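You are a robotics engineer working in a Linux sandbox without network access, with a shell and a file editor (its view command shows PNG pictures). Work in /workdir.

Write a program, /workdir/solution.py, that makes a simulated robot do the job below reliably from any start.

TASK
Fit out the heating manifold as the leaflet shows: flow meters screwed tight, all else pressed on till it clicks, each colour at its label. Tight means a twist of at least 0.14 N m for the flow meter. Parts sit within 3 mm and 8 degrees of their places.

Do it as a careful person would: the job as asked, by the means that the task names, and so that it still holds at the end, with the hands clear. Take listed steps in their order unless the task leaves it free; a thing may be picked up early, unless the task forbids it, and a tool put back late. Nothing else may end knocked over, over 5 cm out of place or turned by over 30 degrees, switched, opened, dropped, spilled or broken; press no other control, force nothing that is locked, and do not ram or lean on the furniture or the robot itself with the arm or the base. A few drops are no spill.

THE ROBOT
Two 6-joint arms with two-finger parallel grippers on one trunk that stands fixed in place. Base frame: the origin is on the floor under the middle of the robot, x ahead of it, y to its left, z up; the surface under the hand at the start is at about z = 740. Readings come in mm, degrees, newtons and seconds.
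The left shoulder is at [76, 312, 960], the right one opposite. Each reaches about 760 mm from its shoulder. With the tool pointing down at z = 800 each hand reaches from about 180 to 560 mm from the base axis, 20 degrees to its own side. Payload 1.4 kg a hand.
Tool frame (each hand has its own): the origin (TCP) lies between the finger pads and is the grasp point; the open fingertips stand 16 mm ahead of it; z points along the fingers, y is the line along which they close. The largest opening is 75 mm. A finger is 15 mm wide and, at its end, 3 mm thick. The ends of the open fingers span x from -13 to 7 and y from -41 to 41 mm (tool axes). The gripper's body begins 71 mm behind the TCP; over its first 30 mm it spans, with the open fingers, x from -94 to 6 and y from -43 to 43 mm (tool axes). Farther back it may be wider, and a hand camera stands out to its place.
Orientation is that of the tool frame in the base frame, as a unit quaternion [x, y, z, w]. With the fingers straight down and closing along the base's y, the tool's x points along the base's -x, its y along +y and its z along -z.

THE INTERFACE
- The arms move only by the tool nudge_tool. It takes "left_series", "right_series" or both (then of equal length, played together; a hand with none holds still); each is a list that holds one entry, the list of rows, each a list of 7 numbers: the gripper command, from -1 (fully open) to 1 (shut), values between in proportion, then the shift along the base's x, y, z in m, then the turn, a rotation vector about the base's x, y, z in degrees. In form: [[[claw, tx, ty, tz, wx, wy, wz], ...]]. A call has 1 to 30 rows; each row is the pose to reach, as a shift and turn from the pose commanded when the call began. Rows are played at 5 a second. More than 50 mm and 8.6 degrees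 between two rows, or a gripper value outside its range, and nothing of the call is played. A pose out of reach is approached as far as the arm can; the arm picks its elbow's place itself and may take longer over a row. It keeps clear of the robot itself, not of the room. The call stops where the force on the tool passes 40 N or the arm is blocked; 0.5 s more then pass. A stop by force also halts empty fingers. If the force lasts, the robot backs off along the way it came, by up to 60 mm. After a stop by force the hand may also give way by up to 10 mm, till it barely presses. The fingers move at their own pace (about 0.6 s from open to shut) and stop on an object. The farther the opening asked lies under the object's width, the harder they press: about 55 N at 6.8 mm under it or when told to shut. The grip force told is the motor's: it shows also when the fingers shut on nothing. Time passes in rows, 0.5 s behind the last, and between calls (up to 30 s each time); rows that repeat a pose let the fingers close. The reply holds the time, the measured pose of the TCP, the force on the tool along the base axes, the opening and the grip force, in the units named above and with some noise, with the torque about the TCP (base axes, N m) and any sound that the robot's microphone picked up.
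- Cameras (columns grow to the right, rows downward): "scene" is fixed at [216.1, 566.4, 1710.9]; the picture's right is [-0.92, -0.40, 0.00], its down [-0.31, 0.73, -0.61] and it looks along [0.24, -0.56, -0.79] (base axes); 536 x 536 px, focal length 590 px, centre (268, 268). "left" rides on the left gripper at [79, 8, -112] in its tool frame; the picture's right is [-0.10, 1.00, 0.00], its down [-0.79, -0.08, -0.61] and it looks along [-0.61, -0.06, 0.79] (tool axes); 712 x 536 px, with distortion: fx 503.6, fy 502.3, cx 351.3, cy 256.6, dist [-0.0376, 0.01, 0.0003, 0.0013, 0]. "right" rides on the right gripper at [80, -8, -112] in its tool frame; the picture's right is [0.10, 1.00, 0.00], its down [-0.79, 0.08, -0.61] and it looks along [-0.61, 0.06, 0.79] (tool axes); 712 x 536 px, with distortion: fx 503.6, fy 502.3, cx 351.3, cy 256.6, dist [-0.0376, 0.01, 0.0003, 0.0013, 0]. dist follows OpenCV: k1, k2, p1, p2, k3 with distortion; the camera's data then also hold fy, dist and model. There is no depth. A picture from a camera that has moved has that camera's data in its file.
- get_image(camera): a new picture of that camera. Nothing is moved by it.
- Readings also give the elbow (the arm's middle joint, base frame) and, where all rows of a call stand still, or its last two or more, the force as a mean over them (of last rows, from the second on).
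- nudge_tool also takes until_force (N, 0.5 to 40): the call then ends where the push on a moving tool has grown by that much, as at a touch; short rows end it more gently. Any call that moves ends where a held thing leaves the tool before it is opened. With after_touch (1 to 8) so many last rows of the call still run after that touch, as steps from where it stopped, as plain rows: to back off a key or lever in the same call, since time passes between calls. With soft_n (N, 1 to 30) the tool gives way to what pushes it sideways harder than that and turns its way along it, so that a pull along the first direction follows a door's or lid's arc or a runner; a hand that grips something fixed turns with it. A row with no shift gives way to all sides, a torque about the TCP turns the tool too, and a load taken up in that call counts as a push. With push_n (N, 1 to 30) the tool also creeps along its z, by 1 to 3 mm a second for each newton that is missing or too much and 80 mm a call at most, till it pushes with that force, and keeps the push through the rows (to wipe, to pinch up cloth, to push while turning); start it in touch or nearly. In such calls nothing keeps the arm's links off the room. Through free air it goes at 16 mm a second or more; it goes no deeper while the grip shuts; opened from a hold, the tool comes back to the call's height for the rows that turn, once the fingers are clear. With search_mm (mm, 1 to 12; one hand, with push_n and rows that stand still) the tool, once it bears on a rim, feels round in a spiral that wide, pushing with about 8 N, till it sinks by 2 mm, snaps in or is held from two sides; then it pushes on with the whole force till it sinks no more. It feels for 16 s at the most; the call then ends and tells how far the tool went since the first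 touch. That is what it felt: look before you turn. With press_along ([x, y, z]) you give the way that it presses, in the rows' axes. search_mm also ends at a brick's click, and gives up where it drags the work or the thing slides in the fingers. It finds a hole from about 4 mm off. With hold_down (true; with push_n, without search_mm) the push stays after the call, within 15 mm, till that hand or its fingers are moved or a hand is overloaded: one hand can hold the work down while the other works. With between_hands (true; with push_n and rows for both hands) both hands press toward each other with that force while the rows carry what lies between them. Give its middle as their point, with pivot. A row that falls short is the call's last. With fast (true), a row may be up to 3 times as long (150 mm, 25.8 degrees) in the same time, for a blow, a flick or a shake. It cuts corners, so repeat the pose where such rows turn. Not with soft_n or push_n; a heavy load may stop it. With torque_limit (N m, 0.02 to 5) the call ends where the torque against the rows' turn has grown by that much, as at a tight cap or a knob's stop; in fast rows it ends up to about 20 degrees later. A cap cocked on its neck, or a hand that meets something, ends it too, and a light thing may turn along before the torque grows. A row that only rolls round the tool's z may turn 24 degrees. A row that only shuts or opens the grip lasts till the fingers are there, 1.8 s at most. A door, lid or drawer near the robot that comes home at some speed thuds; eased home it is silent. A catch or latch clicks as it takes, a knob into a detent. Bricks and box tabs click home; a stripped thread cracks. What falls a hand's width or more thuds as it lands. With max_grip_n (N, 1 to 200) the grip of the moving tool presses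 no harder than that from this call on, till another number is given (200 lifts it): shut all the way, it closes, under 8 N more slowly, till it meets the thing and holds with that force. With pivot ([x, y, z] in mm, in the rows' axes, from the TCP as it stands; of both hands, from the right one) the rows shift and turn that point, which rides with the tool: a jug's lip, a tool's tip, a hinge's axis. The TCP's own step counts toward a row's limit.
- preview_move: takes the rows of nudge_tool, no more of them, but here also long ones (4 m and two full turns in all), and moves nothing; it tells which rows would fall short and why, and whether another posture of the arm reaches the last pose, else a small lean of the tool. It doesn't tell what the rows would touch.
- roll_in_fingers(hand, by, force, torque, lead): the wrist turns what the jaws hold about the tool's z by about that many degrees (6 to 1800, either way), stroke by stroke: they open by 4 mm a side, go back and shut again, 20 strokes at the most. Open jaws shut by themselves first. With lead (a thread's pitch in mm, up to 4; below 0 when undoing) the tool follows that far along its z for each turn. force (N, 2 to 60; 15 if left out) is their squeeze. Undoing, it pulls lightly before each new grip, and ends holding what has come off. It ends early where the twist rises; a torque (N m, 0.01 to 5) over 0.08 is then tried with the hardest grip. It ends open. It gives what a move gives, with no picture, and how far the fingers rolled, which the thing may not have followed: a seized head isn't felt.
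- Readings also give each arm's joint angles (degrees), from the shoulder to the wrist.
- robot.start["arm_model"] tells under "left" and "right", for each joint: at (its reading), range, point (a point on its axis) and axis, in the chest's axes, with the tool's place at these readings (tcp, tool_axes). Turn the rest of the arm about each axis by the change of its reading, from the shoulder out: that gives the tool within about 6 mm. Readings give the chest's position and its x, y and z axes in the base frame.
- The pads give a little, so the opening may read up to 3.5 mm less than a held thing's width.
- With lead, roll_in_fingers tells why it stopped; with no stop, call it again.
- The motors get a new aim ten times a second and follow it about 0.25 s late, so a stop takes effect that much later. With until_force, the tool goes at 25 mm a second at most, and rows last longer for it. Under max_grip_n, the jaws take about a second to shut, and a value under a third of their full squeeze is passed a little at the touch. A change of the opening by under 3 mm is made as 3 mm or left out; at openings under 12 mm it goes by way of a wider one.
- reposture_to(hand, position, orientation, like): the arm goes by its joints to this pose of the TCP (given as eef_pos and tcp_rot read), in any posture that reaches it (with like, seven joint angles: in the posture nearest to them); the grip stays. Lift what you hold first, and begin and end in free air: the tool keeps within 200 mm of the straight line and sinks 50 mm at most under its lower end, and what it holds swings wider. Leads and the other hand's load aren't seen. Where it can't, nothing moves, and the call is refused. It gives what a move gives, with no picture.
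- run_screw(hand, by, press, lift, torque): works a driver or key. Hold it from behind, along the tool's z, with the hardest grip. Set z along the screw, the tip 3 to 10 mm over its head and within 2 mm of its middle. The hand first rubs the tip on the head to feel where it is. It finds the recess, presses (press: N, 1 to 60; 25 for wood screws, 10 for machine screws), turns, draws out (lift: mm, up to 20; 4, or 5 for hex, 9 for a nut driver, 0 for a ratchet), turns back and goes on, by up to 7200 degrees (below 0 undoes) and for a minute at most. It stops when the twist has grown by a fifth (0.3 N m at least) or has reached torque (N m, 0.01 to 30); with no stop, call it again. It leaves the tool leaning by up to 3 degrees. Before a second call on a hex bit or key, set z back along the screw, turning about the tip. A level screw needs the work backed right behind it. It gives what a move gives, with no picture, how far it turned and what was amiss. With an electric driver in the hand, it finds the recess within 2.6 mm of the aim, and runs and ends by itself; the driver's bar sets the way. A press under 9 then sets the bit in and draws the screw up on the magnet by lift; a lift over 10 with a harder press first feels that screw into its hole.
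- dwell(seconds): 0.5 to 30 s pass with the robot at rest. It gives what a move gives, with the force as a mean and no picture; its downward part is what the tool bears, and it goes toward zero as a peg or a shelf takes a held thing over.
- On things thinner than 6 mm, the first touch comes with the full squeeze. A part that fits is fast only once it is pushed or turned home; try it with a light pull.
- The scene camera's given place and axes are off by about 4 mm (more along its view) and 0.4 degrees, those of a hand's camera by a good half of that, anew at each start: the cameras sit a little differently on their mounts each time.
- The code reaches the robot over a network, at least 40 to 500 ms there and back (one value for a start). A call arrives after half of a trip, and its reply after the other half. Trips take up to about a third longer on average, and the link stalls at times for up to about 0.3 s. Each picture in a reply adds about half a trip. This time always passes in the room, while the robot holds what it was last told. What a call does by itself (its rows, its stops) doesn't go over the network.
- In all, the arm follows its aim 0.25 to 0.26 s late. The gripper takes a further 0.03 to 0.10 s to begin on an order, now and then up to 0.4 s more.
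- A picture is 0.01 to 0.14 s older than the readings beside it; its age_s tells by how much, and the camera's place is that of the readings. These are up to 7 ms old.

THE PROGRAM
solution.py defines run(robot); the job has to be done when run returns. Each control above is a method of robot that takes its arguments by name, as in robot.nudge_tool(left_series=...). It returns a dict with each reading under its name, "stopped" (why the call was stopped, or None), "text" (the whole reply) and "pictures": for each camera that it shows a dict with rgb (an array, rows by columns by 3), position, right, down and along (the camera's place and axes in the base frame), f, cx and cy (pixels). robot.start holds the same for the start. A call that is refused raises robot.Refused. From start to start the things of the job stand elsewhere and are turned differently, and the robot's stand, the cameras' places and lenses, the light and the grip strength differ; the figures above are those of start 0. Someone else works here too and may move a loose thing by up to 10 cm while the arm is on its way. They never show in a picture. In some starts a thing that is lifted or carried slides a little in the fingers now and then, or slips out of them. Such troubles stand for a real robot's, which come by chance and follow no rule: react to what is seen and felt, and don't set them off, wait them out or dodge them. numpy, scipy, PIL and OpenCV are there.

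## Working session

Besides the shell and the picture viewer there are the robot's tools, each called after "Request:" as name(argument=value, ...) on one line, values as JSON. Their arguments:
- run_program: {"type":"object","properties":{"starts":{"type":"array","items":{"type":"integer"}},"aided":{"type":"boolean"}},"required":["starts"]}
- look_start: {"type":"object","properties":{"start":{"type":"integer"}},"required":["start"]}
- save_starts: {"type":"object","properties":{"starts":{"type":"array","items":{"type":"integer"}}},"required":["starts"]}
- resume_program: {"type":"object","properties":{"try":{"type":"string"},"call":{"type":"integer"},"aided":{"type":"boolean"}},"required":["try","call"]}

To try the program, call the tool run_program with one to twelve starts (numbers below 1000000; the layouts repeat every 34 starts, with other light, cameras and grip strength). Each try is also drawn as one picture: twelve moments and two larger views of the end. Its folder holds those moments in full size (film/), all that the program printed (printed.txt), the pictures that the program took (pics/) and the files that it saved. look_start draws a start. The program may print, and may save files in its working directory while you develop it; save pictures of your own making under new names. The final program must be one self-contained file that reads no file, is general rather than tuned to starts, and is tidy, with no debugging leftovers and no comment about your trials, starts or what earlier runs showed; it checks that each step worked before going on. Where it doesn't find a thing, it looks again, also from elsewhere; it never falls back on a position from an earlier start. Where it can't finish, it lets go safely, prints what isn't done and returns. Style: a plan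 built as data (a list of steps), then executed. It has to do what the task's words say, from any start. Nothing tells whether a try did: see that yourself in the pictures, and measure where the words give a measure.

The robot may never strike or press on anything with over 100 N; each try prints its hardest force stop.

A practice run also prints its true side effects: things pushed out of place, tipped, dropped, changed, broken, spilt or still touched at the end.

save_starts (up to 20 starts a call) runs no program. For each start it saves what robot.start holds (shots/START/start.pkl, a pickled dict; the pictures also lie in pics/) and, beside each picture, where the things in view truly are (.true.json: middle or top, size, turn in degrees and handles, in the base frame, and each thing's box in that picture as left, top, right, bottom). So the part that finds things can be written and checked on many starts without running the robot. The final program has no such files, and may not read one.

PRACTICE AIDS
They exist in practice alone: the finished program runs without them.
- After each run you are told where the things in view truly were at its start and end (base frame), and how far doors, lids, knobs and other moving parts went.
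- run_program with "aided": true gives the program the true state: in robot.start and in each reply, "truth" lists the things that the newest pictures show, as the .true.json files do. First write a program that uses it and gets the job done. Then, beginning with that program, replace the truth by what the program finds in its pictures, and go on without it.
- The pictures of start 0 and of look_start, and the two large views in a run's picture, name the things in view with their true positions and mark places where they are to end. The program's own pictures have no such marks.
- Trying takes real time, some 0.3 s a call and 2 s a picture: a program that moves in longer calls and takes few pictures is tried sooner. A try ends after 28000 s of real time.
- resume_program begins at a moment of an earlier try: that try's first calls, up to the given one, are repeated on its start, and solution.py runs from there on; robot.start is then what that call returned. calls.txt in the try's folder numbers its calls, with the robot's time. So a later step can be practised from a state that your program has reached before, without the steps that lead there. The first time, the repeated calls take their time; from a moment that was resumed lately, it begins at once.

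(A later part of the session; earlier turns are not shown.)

Request:
run_program(starts=[270,257,275,276,277,278,279,280])

```text
start 270: the program ran to its end; ended at 2540 s after 1015 calls; force stops 1, the hardest at 40 N; side effects: mf base was pushed out of place; mf collar3 is still touched; picture: runs/037_start270/film.png
truly, at the start (base frame, mm): flow meter middle [454.0, 226.0, 777.0], turned -88.0 degrees; flow meter middle [516.0, 229.0, 777.0], turned -88.0 degrees; flow meter middle [578.0, 232.0, 777.0], turned -88.0 degrees; flow meter middle [640.0, 234.0, 777.0], turned -88.0 degrees; lock collar middle [391.0, -210.0, 750.0], turned -75.0 degrees; lock collar middle [434.0, -322.0, 750.0], turned -83.0 degrees; lock collar middle [520.0, -298.0, 750.0], turned -86.0 degrees; lock collar middle [643.0, -329.0, 750.0], turned -50.0 degrees; valve head middle [562.0, -359.0, 766.0], turned -93.0 degrees; valve head middle [307.0, -333.0, 766.0], turned -70.0 degrees; valve head middle [721.0, -383.0, 766.0], turned -128.0 degrees; valve head middle [464.0, -402.0, 766.0], turned -118.0 degrees; pipe thermometer middle [451.0, 286.0, 759.0], turned -88.0 degrees; pipe thermometer middle [513.0, 289.0, 759.0], turned -88.0 degrees; wing handle middle [378.0, -368.0, 752.0], turned -69.0 degrees; wing handle middle [453.0, -479.0, 752.0], turned -94.0 degrees
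truly, at the end (base frame, mm): flow meter middle [294.0, -10.0, 834.0], turned 166.0 degrees; flow meter middle [368.0, 72.0, 834.0], turned -180.0 degrees; flow meter middle [405.0, 112.0, 834.0], turned -152.0 degrees; flow meter middle [331.0, 31.0, 834.0], turned -174.0 degrees; lock collar middle [405.0, 112.0, 824.0], turned -88.0 degrees; lock collar middle [368.0, 72.0, 824.0], turned -57.0 degrees; lock collar middle [331.0, 31.0, 824.0], turned -30.0 degrees; lock collar middle [268.0, -463.0, 987.0], turned -153.0 degrees; valve head middle [564.0, -357.0, 766.0], turned -94.0 degrees; valve head middle [307.0, -333.0, 766.0], turned -70.0 degrees; valve head middle [721.0, -383.0, 766.0], turned -128.0 degrees; valve head middle [464.0, -402.0, 766.0], turned -118.0 degrees; pipe thermometer middle [472.0, 354.0, 759.0], turned -105.0 degrees; pipe thermometer middle [530.0, 336.0, 759.0], turned -106.0 degrees; wing handle middle [378.0, -368.0, 752.0], turned -69.0 degrees; wing handle middle [453.0, -479.0, 752.0], turned -94.0 degrees
Stopped: gave up trying to press on the lock collar at circuit 4.
Not done: press on the lock collar at circuit 4; press on the green valve head at circuit 1; press on the yellow valve head at circuit 2; press on the

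start 257: the program ran to its end; ended at 2170 s after 978 calls; force stops 0; side effects: none; picture: runs/037_start257/film.png
truly, at the start (base frame, mm): flow meter middle [447.0, 228.0, 777.0], turned -68.0 degrees; flow meter middle [504.0, 251.0, 777.0], turned -68.0 degrees; flow meter middle [562.0, 275.0, 777.0], turned -68.0 degrees; flow meter middle [619.0, 298.0, 777.0], turned -68.0 degrees; lock collar middle [387.0, -310.0, 750.0], turned -82.0 degrees; lock collar middle [449.0, -289.0, 750.0], turned -99.0 degrees; lock collar middle [566.0, -319.0, 750.0], turned -78.0 degrees; lock collar middle [660.0, -331.0, 750.0], turned -87.0 degrees; valve head middle [585.0, -405.0, 766.0], turned -95.0 degrees; valve head middle [421.0, -388.0, 766.0], turned -100.0 degrees; valve head middle [722.0, -313.0, 766.0], turned -112.0 degrees; valve head middle [485.0, -382.0, 766.0], turned -103.0 degrees; pipe thermometer middle [424.0, 284.0, 759.0], turned -68.0 degrees; pipe thermometer middle [482.0, 307.0, 759.0], turned -68.0 degrees; wing handle middle [418.0, -502.0, 752.0], turned -114.0 degrees; wing handle middle [517.0, -483.0, 752.0], turned -114.0 degrees
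truly, at the end (base frame, mm): flow meter middle [485.0, -50.0, 834.0], turned -105.0 degrees; flow meter middle [485.0, 5.0, 834.0], turned -98.0 degrees; flow meter middle [485.0, -160.0, 834.0], turned -136.0 degrees; flow meter middle [485.0, -105.0, 834.0], turned -128.0 degrees; lock collar middle [485.0, 5.0, 824.0], turned -36.0 degrees; lock collar middle [485.0, -105.0, 824.0], turned -84.0 degrees; lock collar middle [485.0, -50.0, 824.0], turned -25.0 degrees; lock collar middle [485.0, -160.0, 824.0], turned -72.0 degrees; valve head middle [585.0, 5.0, 864.0], turned -58.0 degrees; valve head middle [585.0, -50.0, 864.0], turned -39.0 degrees; valve head middle [585.0, -105.0, 864.0], turned -96.0 degrees; valve head middle [585.0, -160.0, 864.0], turned -50.0 degrees; pipe thermometer middle [485.0, 65.0, 817.0], turned -91.0 degrees; pipe thermometer middle [585.0, 65.0, 852.0], turned -89.0 degrees; wing handle middle [485.0, 125.0, 818.0], turned 90.0 degrees; wing handle middle [585.0, 125.0, 854.0], turned -91.0 degrees
The manifold is fitted out.

start 275: the program ran to its end; ended at 2341 s after 993 calls; force stops 0; side effects: none; picture: runs/037_start275/film.png
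truly, at the start (base frame, mm): flow meter middle [343.0, 224.0, 777.0], turned -74.0 degrees; flow meter middle [402.0, 241.0, 777.0], turned -74.0 degrees; flow meter middle [462.0, 259.0, 777.0], turned -74.0 degrees; flow meter middle [521.0, 277.0, 777.0], turned -74.0 degrees; lock collar middle [344.0, -223.0, 750.0], turned -90.0 degrees; lock collar middle [449.0, -306.0, 750.0], turned -82.0 degrees; lock collar middle [547.0, -298.0, 750.0], turned -78.0 degrees; lock collar middle [715.0, -264.0, 750.0], turned -101.0 degrees; valve head middle [562.0, -397.0, 766.0], turned -81.0 degrees; valve head middle [417.0, -398.0, 766.0], turned -109.0 degrees; valve head middle [703.0, -358.0, 766.0], turned -87.0 degrees; valve head middle [488.0, -367.0, 766.0], turned -77.0 degrees; pipe thermometer middle [326.0, 281.0, 759.0], turned -74.0 degrees; pipe thermometer middle [385.0, 299.0, 759.0], turned -74.0 degrees; wing handle middle [500.0, -478.0, 752.0], turned -79.0 degrees; wing handle middle [614.0, -465.0, 752.0], turned -73.0 degrees
truly, at the end (base frame, mm): flow meter middle [485.0, -50.0, 834.0], turned -108.0 degrees; flow meter middle [485.0, -105.0, 834.0], turned -140.0 degrees; flow meter middle [485.0, 5.0, 834.0], turned -114.0 degrees; flow meter middle [485.0, -160.0, 834.0], turned -142.0 degrees; lock collar middle [485.0, -50.0, 824.0], turned -45.0 degrees; lock collar middle [485.0, 5.0, 824.0], turned -36.0 degrees; lock collar middle [485.0, -105.0, 824.0], turned 57.0 degrees; lock collar middle [485.0, -160.0, 824.0], turned -79.0 degrees; valve head middle [585.0, 5.0, 864.0], turned -44.0 degrees; valve head middle [585.0, -50.0, 865.0], turned -48.0 degrees; valve head middle [585.0, -105.0, 864.0], turned -33.0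 degrees; valve head middle [585.0, -160.0, 864.0], turned -24.0 degrees; pipe thermometer middle [485.0, 65.0, 817.0], turned -90.0 degrees; pipe thermometer middle [585.0, 65.0, 853.0], turned -89.0 degrees; wing handle middle [485.0, 125.0, 818.0], turned 90.0 degrees; wing handle middle [585.0, 125.0, 854.0], turned 90.0 degrees
The manifold is fitted out.

start 276: the program ran to its end; ended at 2192 s after 968 calls; force stops 0; side effects: none; picture: runs/037_start276/film.png
truly, at the start (base frame, mm): flow meter middle [476.0, 323.0, 777.0], turned -113.0 degrees; flow meter middle [534.0, 299.0, 777.0], turned -113.0 degrees; flow meter middle [591.0, 275.0, 777.0], turned -113.0 degrees; flow meter middle [648.0, 251.0, 777.0], turned -113.0 degrees; lock collar middle [381.0, -213.0, 750.0], turned -106.0 degrees; lock collar middle [584.0, -309.0, 750.0], turned -58.0 degrees; lock collar middle [679.0, -270.0, 750.0], turned -57.0 degrees; valve head middle [559.0, -399.0, 766.0], turned -90.0 degrees; valve head middle [366.0, -365.0, 766.0], turned -66.0 degrees; valve head middle [644.0, -439.0, 766.0], turned -101.0 degrees; valve head middle [449.0, -382.0, 766.0], turned -115.0 degrees; pipe thermometer middle [500.0, 378.0, 759.0], turned -113.0 degrees; pipe thermometer middle [557.0, 354.0, 759.0], turned -113.0 degrees; wing handle middle [474.0, -481.0, 752.0], turned -93.0 degrees; wing handle middle [585.0, -500.0, 752.0], turned -98.0 degrees; air vent middle [614.0, 330.0, 775.0], turned -113.0 degrees
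truly, at the end (base frame, mm): flow meter middle [485.0, -160.0, 834.0], turned -135.0 degrees; flow meter middle [485.0, 5.0, 834.0], turned -150.0 degrees; flow meter middle [485.0, -50.0, 834.0], turned -160.0 degrees; flow meter middle [485.0, -105.0, 834.0], turned -179.0 degrees; lock collar middle [485.0, 5.0, 824.0], turned -76.0 degrees; lock collar middle [485.0, -105.0, 824.0], turned 23.0 degrees; lock collar middle [485.0, -50.0, 824.0], turned -5.0 degrees; lock collar middle [485.0, -160.0, 824.0], turned -42.0 degrees; valve head middle [585.0, 5.0, 864.0], turned -52.0 degrees; valve head middle [585.0, -50.0, 864.0], turned -6.0 degrees; valve head middle [585.0, -105.0, 864.0], turned -41.0 degrees; valve head middle [585.0, -160.0, 864.0], turned -55.0 degrees; pipe thermometer middle [485.0, 65.0, 817.0], turned -91.0 degrees; pipe thermometer middle [585.0, 65.0, 853.0], turned -90.0 degrees; wing handle middle [485.0, 125.0, 818.0], turned 90.0 degrees; wing handle middle [585.0, 125.0, 854.0], turned 90.0 degrees
The manifold is fitted out.

start 277: the program ran to its end; ended at 2766 s after 1180 calls; force stops 0; side effects: none; picture: runs/037_start277/film.png
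truly, at the start (base frame, mm): flow meter middle [456.0, 253.0, 777.0], turned -74.0 degrees; flow meter middle [516.0, 270.0, 777.0], turned -74.0 degrees; flow meter middle [576.0, 287.0, 777.0], turned -74.0 degrees; flow meter middle [635.0, 303.0, 777.0], turned -74.0 degrees; lock collar middle [378.0, -285.0, 750.0], turned -81.0 degrees; lock collar middle [483.0, -297.0, 750.0], turned -103.0 degrees; lock collar middle [559.0, -315.0, 750.0], turned -85.0 degrees; lock collar middle [669.0, -299.0, 750.0], turned -98.0 degrees; valve head middle [565.0, -398.0, 766.0], turned -76.0 degrees; valve head middle [302.0, -303.0, 766.0], turned -69.0 degrees; valve head middle [687.0, -392.0, 766.0], turned -82.0 degrees; valve head middle [414.0, -387.0, 766.0], turned -73.0 degrees; pipe thermometer middle [440.0, 311.0, 759.0], turned -74.0 degrees; pipe thermometer middle [500.0, 328.0, 759.0], turned -74.0 degrees; wing handle middle [410.0, -504.0, 752.0], turned -57.0 degrees; wing handle middle [496.0, -374.0, 752.0], turned -79.0 degrees
truly, at the end (base frame, mm): flow meter middle [485.0, 5.0, 834.0], turned -105.0 degrees; flow meter middle [485.0, -105.0, 834.0], turned -129.0 degrees; flow meter middle [485.0, -50.0, 834.0], turned -128.0 degrees; flow meter middle [485.0, -160.0, 834.0], turned -149.0 degrees; lock collar middle [485.0, -50.0, 824.0], turned -28.0 degrees; lock collar middle [485.0, -105.0, 824.0], turned -50.0 degrees; lock collar middle [485.0, 5.0, 824.0], turned -39.0 degrees; lock collar middle [485.0, -160.0, 824.0], turned -76.0 degrees; valve head middle [585.0, 5.0, 864.0], turned -31.0 degrees; valve head middle [585.0, -50.0, 864.0], turned 37.0 degrees; valve head middle [414.0, -387.0, 766.0], turned -73.0 degrees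; pipe thermometer middle [440.0, 311.0, 759.0], turned -74.0 degrees; pipe thermometer middle [500.0, 328.0, 759.0], turned -74.0 degrees; wing handle middle [410.0, -504.0, 752.0], turned -57.0 degrees; wing handle middle [496.0, -374.0, 752.0], turned -79.0 degrees; air vent middle [559.0, 344.0, 775.0], turned -74.0 degrees
Stopped: gave up trying to press on the purple valve head at circuit 3.
Not done: press on the purple valve head at circuit 3; press on the orange valve head at circuit 4; press on the blue thermometer at the return bar; p

start 278: the program ran to its end; ended at 1547 s after 583 calls; force stops 0; side effects: none; picture: runs/037_start278/film.png
truly, at the start (base frame, mm): flow meter middle [447.0, 299.0, 777.0], turned -103.0 degrees; flow meter middle [507.0, 285.0, 777.0], turned -103.0 degrees; flow meter middle [567.0, 271.0, 777.0], turned -103.0 degrees; flow meter middle [628.0, 257.0, 777.0], turned -103.0 degrees; lock collar middle [426.0, -322.0, 750.0], turned -91.0 degrees; lock collar middle [398.0, -214.0, 750.0], turned -59.0 degrees; lock collar middle [545.0, -307.0, 750.0], turned -97.0 degrees; lock collar middle [644.0, -303.0, 750.0], turned -84.0 degrees; valve head middle [563.0, -398.0, 766.0], turned -92.0 degrees; valve head middle [305.0, -258.0, 766.0], turned -94.0 degrees; valve head middle [660.0, -405.0, 766.0], turned -65.0 degrees; valve head middle [422.0, -388.0, 766.0], turned -115.0 degrees; pipe thermometer middle [460.0, 358.0, 759.0], turned -103.0 degrees; pipe thermometer middle [520.0, 344.0, 759.0], turned -103.0 degrees; wing handle middle [358.0, -482.0, 752.0], turned -49.0 degrees; wing handle middle [473.0, -495.0, 752.0], turned -72.0 degrees
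truly, at the end (base frame, mm): flow meter middle [485.0, 5.0, 834.0], turned -155.0 degrees; flow meter middle [485.0, -50.0, 834.0], turned -148.0 degrees; flow meter middle [485.0, -105.0, 834.0], turned -156.0 degrees; flow meter middle [485.0, -160.0, 834.0], turned -157.0 degrees; lock collar middle [485.0, -50.0, 824.0], turned -61.0 degrees; lock collar middle [485.0, 5.0, 824.0], turned -29.0 degrees; lock collar middle [545.0, -307.0, 750.0], turned -97.0 degrees; lock collar middle [644.0, -303.0, 750.0], turned -84.0 degrees; valve head middle [563.0, -398.0, 766.0], turned -92.0 degrees; valve head middle [305.0, -258.0, 766.0], turned -94.0 degrees; valve head middle [660.0, -405.0, 766.0], turned -65.0 degrees; valve head middle [422.0, -388.0, 766.0], turned -115.0 degrees; pipe thermometer middle [460.0, 358.0, 759.0], turned -103.0 degrees; pipe thermometer middle [520.0, 344.0, 759.0], turned -103.0 degrees; wing handle middle [358.0, -482.0, 752.0], turned -49.0 degrees; wing handle middle [473.0, -495.0, 752.0], turned -72.0 degrees
Stopped: gave up trying to press on the lock collar at circuit 3.
Not done: press on the lock collar at circuit 3; press on the lock collar at circuit 4; press on the green valve head at circuit 1; press on the yello

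start 279: the program ran to its end; ended at 2256 s after 948 calls; force stops 0; side effects: none; picture: runs/037_start279/film.png
truly, at the start (base frame, mm): flow meter middle [332.0, 326.0, 777.0], turned -121.0 degrees; flow meter middle [386.0, 294.0, 777.0], turned -121.0 degrees; flow meter middle [439.0, 262.0, 777.0], turned -121.0 degrees; flow meter middle [492.0, 230.0, 777.0], turned -121.0 degrees; lock collar middle [339.0, -196.0, 750.0], turned -109.0 degrees; lock collar middle [481.0, -290.0, 750.0], turned -98.0 degrees; lock collar middle [575.0, -310.0, 750.0], turned -73.0 degrees; lock collar middle [727.0, -285.0, 750.0], turned -79.0 degrees; valve head middle [565.0, -403.0, 766.0], turned -81.0 degrees; valve head middle [390.0, -388.0, 766.0], turned -110.0 degrees; valve head middle [725.0, -385.0, 766.0], turned -88.0 degrees; valve head middle [501.0, -399.0, 766.0], turned -76.0 degrees; pipe thermometer middle [363.0, 377.0, 759.0], turned -121.0 degrees; pipe thermometer middle [416.0, 345.0, 759.0], turned -121.0 degrees; wing handle middle [436.0, -498.0, 752.0], turned -66.0 degrees; wing handle middle [675.0, -482.0, 752.0], turned -75.0 degrees
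truly, at the end (base frame, mm): flow meter middle [485.0, -160.0, 834.0], turned 134.0 degrees; flow meter middle [485.0, 5.0, 834.0], turned -159.0 degrees; flow meter middle [485.0, -50.0, 834.0], turned -158.0 degrees; flow meter middle [485.0, -105.0, 834.0], turned -166.0 degrees; lock collar middle [485.0, -50.0, 824.0], turned -79.0 degrees; lock collar middle [485.0, -105.0, 824.0], turned 29.0 degrees; lock collar middle [485.0, 5.0, 824.0], turned -28.0 degrees; lock collar middle [485.0, -160.0, 824.0], turned -62.0 degrees; valve head middle [585.0, 5.0, 864.0], turned -44.0 degrees; valve head middle [585.0, -50.0, 865.0], turned -50.0 degrees; valve head middle [585.0, -105.0, 864.0], turned -39.0 degrees; valve head middle [585.0, -160.0, 864.0], turned -31.0 degrees; pipe thermometer middle [485.0, 65.0, 817.0], turned -90.0 degrees; pipe thermometer middle [585.0, 65.0, 853.0], turned -93.0 degrees; wing handle middle [485.0, 125.0, 818.0], turned 90.0 degrees; wing handle middle [585.0, 125.0, 854.0], turned 90.0 degrees
The manifold is fitted out.

start 280: the program ran to its end; ended at 2358 s after 1041 calls; force stops 1, the hardest at 40 N; side effects: none; picture: runs/037_start280/film.png
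truly, at the start (base frame, mm): flow meter middle [471.0, 230.0, 777.0], turned -80.0 degrees; flow meter middle [532.0, 240.0, 777.0], turned -80.0 degrees; flow meter middle [593.0, 251.0, 777.0], turned -80.0 degrees; flow meter middle [654.0, 262.0, 777.0], turned -80.0 degrees; lock collar middle [360.0, -278.0, 750.0], turned -111.0 degrees; lock collar middle [509.0, -337.0, 750.0], turned -93.0 degrees; lock collar middle [688.0, -240.0, 750.0], turned -64.0 degrees; lock collar middle [704.0, -299.0, 750.0], turned -93.0 degrees; valve head middle [573.0, -379.0, 766.0], turned -109.0 degrees; valve head middle [383.0, -393.0, 766.0], turned -103.0 degrees; valve head middle [662.0, -380.0, 766.0], turned -74.0 degrees; valve head middle [480.0, -396.0, 766.0], turned -81.0 degrees; pipe thermometer middle [460.0, 289.0, 759.0], turned -80.0 degrees; pipe thermometer middle [521.0, 300.0, 759.0], turned -80.0 degrees; wing handle middle [398.0, -479.0, 752.0], turned -103.0 degrees; wing handle middle [451.0, -519.0, 752.0], turned -130.0 degrees
truly, at the end (base frame, mm): flow meter middle [485.0, -50.0, 834.0], turned -128.0 degrees; flow meter middle [485.0, 5.0, 834.0], turned -123.0 degrees; flow meter middle [485.0, -160.0, 834.0], turned -98.0 degrees; flow meter middle [485.0, -105.0, 834.0], turned -134.0 degrees; lock collar middle [485.0, 5.0, 824.0], turned -73.0 degrees; lock collar middle [485.0, -50.0, 824.0], turned 44.0 degrees; lock collar middle [485.0, -105.0, 824.0], turned -72.0 degrees; lock collar middle [485.0, -160.0, 824.0], turned -70.0 degrees; valve head middle [585.0, 5.0, 864.0], turned -72.0 degrees; valve head middle [585.0, -50.0, 864.0], turned -42.0 degrees; valve head middle [585.0, -105.0, 865.0], turned -21.0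 degrees; valve head middle [585.0, -160.0, 864.0], turned -20.0 degrees; pipe thermometer middle [485.0, 65.0, 817.0], turned -91.0 degrees; pipe thermometer middle [585.0, 65.0, 853.0], turned -90.0 degrees; wing handle middle [485.0, 125.0, 818.0], turned 90.0 degrees; wing handle middle [585.0, 125.0, 854.0], turned -91.0 degrees
The manifold is fitted out.
```

```bash
cd /workdir; ls; ls runs 2>/dev/null | tail -5; cd dev; python sum.py 037 | cut -c1-260 | head -80
```

```text
anchor.py
ba.py
build.sh
dev
dev.txt
errfit.py
errfit2.py
exp1.py
fitman.py
kin.py
layouts.py
mk.sh
montage.py
ortho.py
pics
runs
sfm.py
shots
solution.py
src
start0
tmp
037_start276
037_start277
037_start278
037_start279
037_start280
037_start257 me me me me co co co co he he he(c2) he ga(k2@746) ga ha(c2) ha(c2) ve(c2) ve(c2)
  [659] purple valve head: the fingers do not get hold of the part
  [976] REVIEW [] 4
037_start270 me me me me co co co(p2)
  [573] lock collar: the part is not where it was
  [601] >> stopped in row 30 (right hand): the arm was blocked; the commanded pose is now the measured one
  [602] lock collar: the right arm was stopped: stopped in row 30 (right hand): the arm was blocked; the commanded pos
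  [624] >> stopped in row 5 (right hand): the force on the tool passed its limit at 40 N (the readings are from after the stop); the comma
  [625] lock collar: the right arm was stopped: stopped in row 5 (right hand): the force on the tool passed its limit 
  [866] lock collar: no such part is to be found
037_start275 me me me me co co co co(p3) he he he he ga ga ha(c2) ha(c2) ve(c2) ve(c2)(p2)
  [991] REVIEW [] 3
037_start276 me me me me co(p2) co(p2) co co he he he he ga ga ha(c2) ha(c2) ve(c2)(p2) ve(c2)
  [520] >> heard: snap / stopped in row 11 (right hand): the arm was blocked; the commanded pose is now the measured one
  [966] REVIEW [] 4
037_start277 me me me me(c2) co co co co(c3) he he
  [613] lock collar: the part is not where it was
  [731] purple valve head: the right arm was stopped: stopped in row 9 (right hand): the held thing left the tool; the
  [732] >> heard: thud
  [998] purple valve head: no such part is to be found
037_start278 me me me me co co(p2)
  [174] flow meter: the meter does not get tight
  [560] lock collar: no hand can get at the part
037_start279 me me me me co co co co(p2) he he he he(c2) ga ga ha(c2) ha(c2) ve(c2) ve(c2)
  [665] orange valve head: the part is not where it was
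  [946] REVIEW [] 3
037_start280 me me me me co co(c2) co co(p2) he he he he ga ga ha(c2) ha(c4)(p2) ve(c3)(p2) ve(c2)
  [523] lock collar: the right arm was stopped: stopped in row 5 (right hand): the held thing left the tool; the comma
  [761] >> heard: snap / stopped in row 8 (left hand): the force on the tool passed its limit at 40 N (the readings are from after the sto
  [828] red wing handle: the right arm was stopped: stopped in row 28 (right hand): the held thing left the tool; the 
  [921] air vent: the fingers do not get hold of the part
  [1039] REVIEW [] 4
```

```bash
cd /workdir; wc -l src/*.py; cat dev/story.py; cat dev/log.sh; cat dev/hooks.py; cat dev/full.py; cat mk.sh
```

```text
   177 src/a_geometry.py
    86 src/b_chain.py
   279 src/c_vision.py
   224 src/d_things.py
    76 src/e_calibration.py
   292 src/f_scene.py
   248 src/g_arm.py
   313 src/h_planning.py
   158 src/i_worker.py
   332 src/j_fitter.py
    67 src/k_plan.py
  2252 total
import sys,re
run=sys.argv[1];a,b=(map(int,sys.argv[2:4]) if len(sys.argv)>2 else (0,9999));out=[]
for l in open(f'/workdir/runs/{run}/dev.txt'):
    m=re.match(r'\[(\d+)\] (.*)',l)
    if not m or not a<=int(m[1])<=b: continue
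    t=re.sub(r' +',' ',re.sub(r'\.0\b','',m[2])).replace('[ ','[')
    t=re.sub(r'(press on|screw in) the .*? at (circuit \d|the \w+ bar) ?','',t).replace('thermometer','ga').replace('wing handle','ha').replace('valve head','he')
    if t.startswith('CARRY'): out.append(f'\n[{m[1]}] '+re.sub(r'(\d)\.\d(?=[ \]])',r'\1',t[6:]))
    elif t.startswith('shut'): out.append(' gap'+re.search(r'gap (\S+)',t)[1])
    elif t.startswith('TROUBLE'): out.append(' !'+t[8:].replace('the part has to be taken in another way','another way').replace('the fingers do not get hold of the part','miss').replace('the part is not where it was','not there')[:75])
    elif t.startswith('DONE'): out.append(' DONE')
    elif t.startswith('pick') and 'None None' in t: out.append(' blind')
print(run,''.join(out))
#!/bin/bash
# compact view of a dev log: log.sh run from to
awk -F'[][]' -v a=$2 -v b=$3 '$2>=a && $2<=b' /workdir/runs/$1/dev.txt | grep -v "head pan\|\] turn \|DEV $\|\] strip" | sed 's/ F \[.*gap/ gap/; s/ t [0-9.]*//; s/  */ /g' | cut -c1-${4:-150}

# ======================= DEV =======================
import pickle,time,traceback,sys
np.set_printoptions(precision=1,suppress=True,linewidth=200,floatmode='fixed')
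DEVLOG=open('dev.txt','w');VIEWS=[];NCALL=[0];CAP=2400;T0=time.time();TCAP=6000
def say(*a):
    print(f'[{NCALL[0]}]',*[round(float(x),2) if isinstance(x,(float,np.floating)) else x for x in a],file=DEVLOG,flush=True)
class Spy:
    def __init__(s,r): s.r=r;s.start=r.start;s.Refused=r.Refused;s.truth=None
    def __getattr__(s,n):
        def f(**k):
            r=getattr(s.r,n)(**k);NCALL[0]+=1
            if NCALL[0]>CAP or time.time()-T0>TCAP: raise SystemExit('cap')
            odd=[l for l in r.get('text','').split('\n') if l and not l.startswith(('head pan','stops so','time','left_','right_','chest','left joints','right joints'))]
            if odd and n!='get_image': say('   >>',' / '.join(odd)[:400])
            if 'pictures' in r and n=='get_image': s.pic=r['pictures'][k['camera']];s.truth=r.get('truth')
            return r
        return f
_look=Arm.look
def look(s):
    v=_look(s);p=dict(s.robot.pic);p['rgb']=cv2.imencode('.jpg',p['rgb'],[1,96,cv2.IMWRITE_JPEG_SAMPLING_FACTOR,cv2.IMWRITE_JPEG_SAMPLING_FACTOR_444])[1]
    v.rec=dict(call=NCALL[0],pic=p,side=s.side,pose=v.pose,gap=s.gap,tool=s.tool,truth=s.robot.truth,fits=[],parts=[(q.kind.name,q.colour,q.pose.copy(),q.state) for q in WORKER[0].scene.parts],held=s.held and (s.held.kind.name,s.in_hand.copy()));VIEWS.append(v.rec);return v
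Arm.look=look
_mv=View.move_to
def mv(s,c):
    s.rec['tool']=c@inverse(s.pose)@s.rec['tool'];_mv(s,c);s.rec['pose']=c
View.move_to=mv
_reg=Lookout.register
def reg(s,arm,view):
    c=view.pose;m=_reg(s,arm,view);view.rec['manifold']=m
    if m is None or np.linalg.norm(step_between(c,inverse(m)@view.pose)[:3])>1.5: say('view',len(VIEWS)-1,arm.side,'manifold',None if m is None else step_between(c,inverse(m)@view.pose))
    return m
Lookout.register=reg
WORKER=[None];_init=Lookout.__init__
def init(s,r): WORKER[0]=s;_init(s,r)
Lookout.__init__=init
def guarded(f):
    def run(robot):
        t=time.time()
        try: f(Spy(robot))
        except BaseException: say(traceback.format_exc());_print(traceback.format_exc()[-300:])
        finally: say('real time',time.time()-t,'cpu',time.process_time());pickle.dump(VIEWS,open('views.pkl','wb'));pickle.dump(PLAYS,open('plays.pkl','wb'))
    return run
PLAYS=[];_play=Arm.play
def play(s,aims,**k):
    rec=dict(call=NCALL[0],side=s.side,q0=s.q.copy(),aim0=s.aim.copy(),aims=np.array(aims),links0=s.links,who=sys._getframe(1).f_code.co_name,held=bool(s.held),opts=k,path=np.array(sys._getframe(1).f_locals.get('path',[])),fr=s.friction.copy(),sag=s.sag.copy())
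    r=_play(s,aims,**k);rec.update(q=s.q.copy(),links=s.links,stop=r,F=s.reply[s.side+'_ft_force'],T=s.reply[s.side+'_ft_torque'],time=s.reply['time']);PLAYS.append(rec);return r
Arm.play=play
STARTS={0: [247, 484, 280, -443], 1: [252, 479, 275, -450], 2: [302, 141, 278, -441], 3: [247, 468, 274, -452], 4: [243, 487, 280, -436], 5: [250, 472, 273, -450], 6: [252, 478, 275, -447], 7: [239, 489, 281, -432], 8: [258, 472, 304, -148], 9: [246, 485, 279, -440], 10: [245, 485, 276, -437], 11: [257, 464, 266, -457], 12: [253, 474, 270, -449], 13: [243, 476, 275, -443], 14: [308, 132, 274, -450], 15: [262, 465, 266, -461], 16: [246, 480, 276, -442], 17: [248, 483, 275, -442], 18: [244, 486, 280, -438], 19: [308, 126, 266, -457], 20: [244, 486, 279, -435], 21: [232, 482, 285, -432], 22: [249, 479, 274, -444], 23: [327, 222, 278, -435], 24: [240, 489, 285, -434], 25: [249, 478, 275, -444], 26: [252, 478, 271, -445], 27: [251, 477, 276, -448], 28: [254, 474, 270, -447], 29: [258, 470, 269, -454], 30: [250, 473, 270, -448], 31: [278, 436, 242, -483], 32: [252, 474, 271, -448], 33: [304, 132, 279, -443]}
def which(robot): return min(STARTS,key=lambda s:np.linalg.norm(np.r_[robot.start['left_eef_pos'][:2],robot.start['right_eef_pos'][:2]]-STARTS[s]))

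def ft(arm):
    r=arm.reply;s=arm.side
    return f"F {np.array(r.get(s+'_mean force',r[s+'_ft_force']))} T {(np.array(r[s+'_ft_torque'])*100).round().astype(int)} gap {arm.gap} grip {r[s+'_grip_force']} t {r['time']}"
TN={METER:'flow meter',COLLAR:'lock collar',HEAD:'valve head',GAUGE:'pipe thermometer',HANDLE:'wing handle',VENT:'air vent'}
def tru(arm,kind,near):
    T=[t for t in (getattr(arm.robot,'truth',None) or []) if t['name']==TN[kind]]
    if not T: return None
    t=min(T,key=lambda t:np.linalg.norm(np.array(t['centre'][:2])-apply(inverse(arm.calibration.base),near)[:2]));return [t['centre'],t['yaw'],t['tilt'],t['foot_top_z']]
def note(view,kind,fit):
    if fit: view.rec['fits'].append((kind.name,fit.pose))
    return ''
def show(c): return c and f'{c.part} {c.part.pose[:3,3].round()} t{c.part.tilt} {c.pick.hold.arm.side[0]} g{c.pick.hold.grip.width:.0f}/{c.pick.hold.grip.height} lean {c.pick.hold.lean} {heading(c.pick.tool):.0f}>{heading(c.place.tool):.0f}{" steep"*int(c.pick.steep)} w {c.worth:.1f} to {c.place.where[:2,3]} t{tilt_of(c.place.where):.0f}'
def rel(arm,seat):
    p=arm.part_pose;return np.r_[p[:3,3]-seat[:3,3],step_between(seat,p)[3:]]
LOOKS=[True]
def devlook(w,arm,step,part=None):
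    if not LOOKS[0]: return ''
    v=arm.look();f=w.scene.find_manifold(v,arm.calibration.doubt(*arm.sight));m=f.pose if f else np.eye(4);v.rec['manifold']=m
    kind=(part or arm.held).kind;g=part.pose if part else arm.part_pose;ax=spin(2,heading(arm.tool))
    fit=v.fit(kind.shape,g,freedom((2.5,2,2.5),(2.5,2.5,5*(kind is HANDLE)),ax),w.scene.solids(part),10,apply(g,(0,0,kind.height/2)));note(v,kind,fit)
    ref=step.seat if step else part.pose;p=inverse(m)@fit.pose;v.rec['ref']=ref
    return f"view {len(VIEWS)-1} seen(ahead,left,up) {ax.T@(p[:3,3]-ref[:3,3])} believed {ax.T@((inverse(m)@g)[:3,3]-ref[:3,3])} tilt {tilt_of(p):.1f} yaw {yaw_of(p):.0f} sup {fit.support:.2f} {f is not None} {tru(arm,kind,g[:3,3])}"
_print=print
def print(*a,**k):
    if 'file' in k: _print(*a,**k)
    else: _print('PRINT',*a,file=DEVLOG,flush=True)
def yaw_of(m): return np.degrees(np.arctan2(m[1, 0], m[0, 0]))

LOOKS[0]=False
_co=Fitter.carry_out
def co(s,st,wanted): _co(s,st,wanted);say('DONE',st)
Fitter.carry_out=co
_sv=Lookout.survey
def sv(s): _sv(s);say('SURVEY',len(s.scene.parts),[(str(p),round(p.clearness,2)) for p in s.scene.parts if p.clearness<.45])
Lookout.survey=sv
def print(*a,**k):
    if 'file' in k: _print(*a,**k)
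    else:
        _print('PRINT',*a,file=DEVLOG,flush=True)
        if not a[0].startswith('Trying'): _print(*[str(x)[:150] for x in a])
run=guarded(run)
#!/bin/bash
cd /workdir
if [ $# -eq 0 ]; then cat src/*.py | grep -v '^ *say(' > solution.py; else cat src/*.py "${@/#/dev/}" > solution.py; fi
python -c "
import ast;ast.parse(open('solution.py').read())"; python -m pyflakes solution.py 2>/dev/null | grep -i undefined
```

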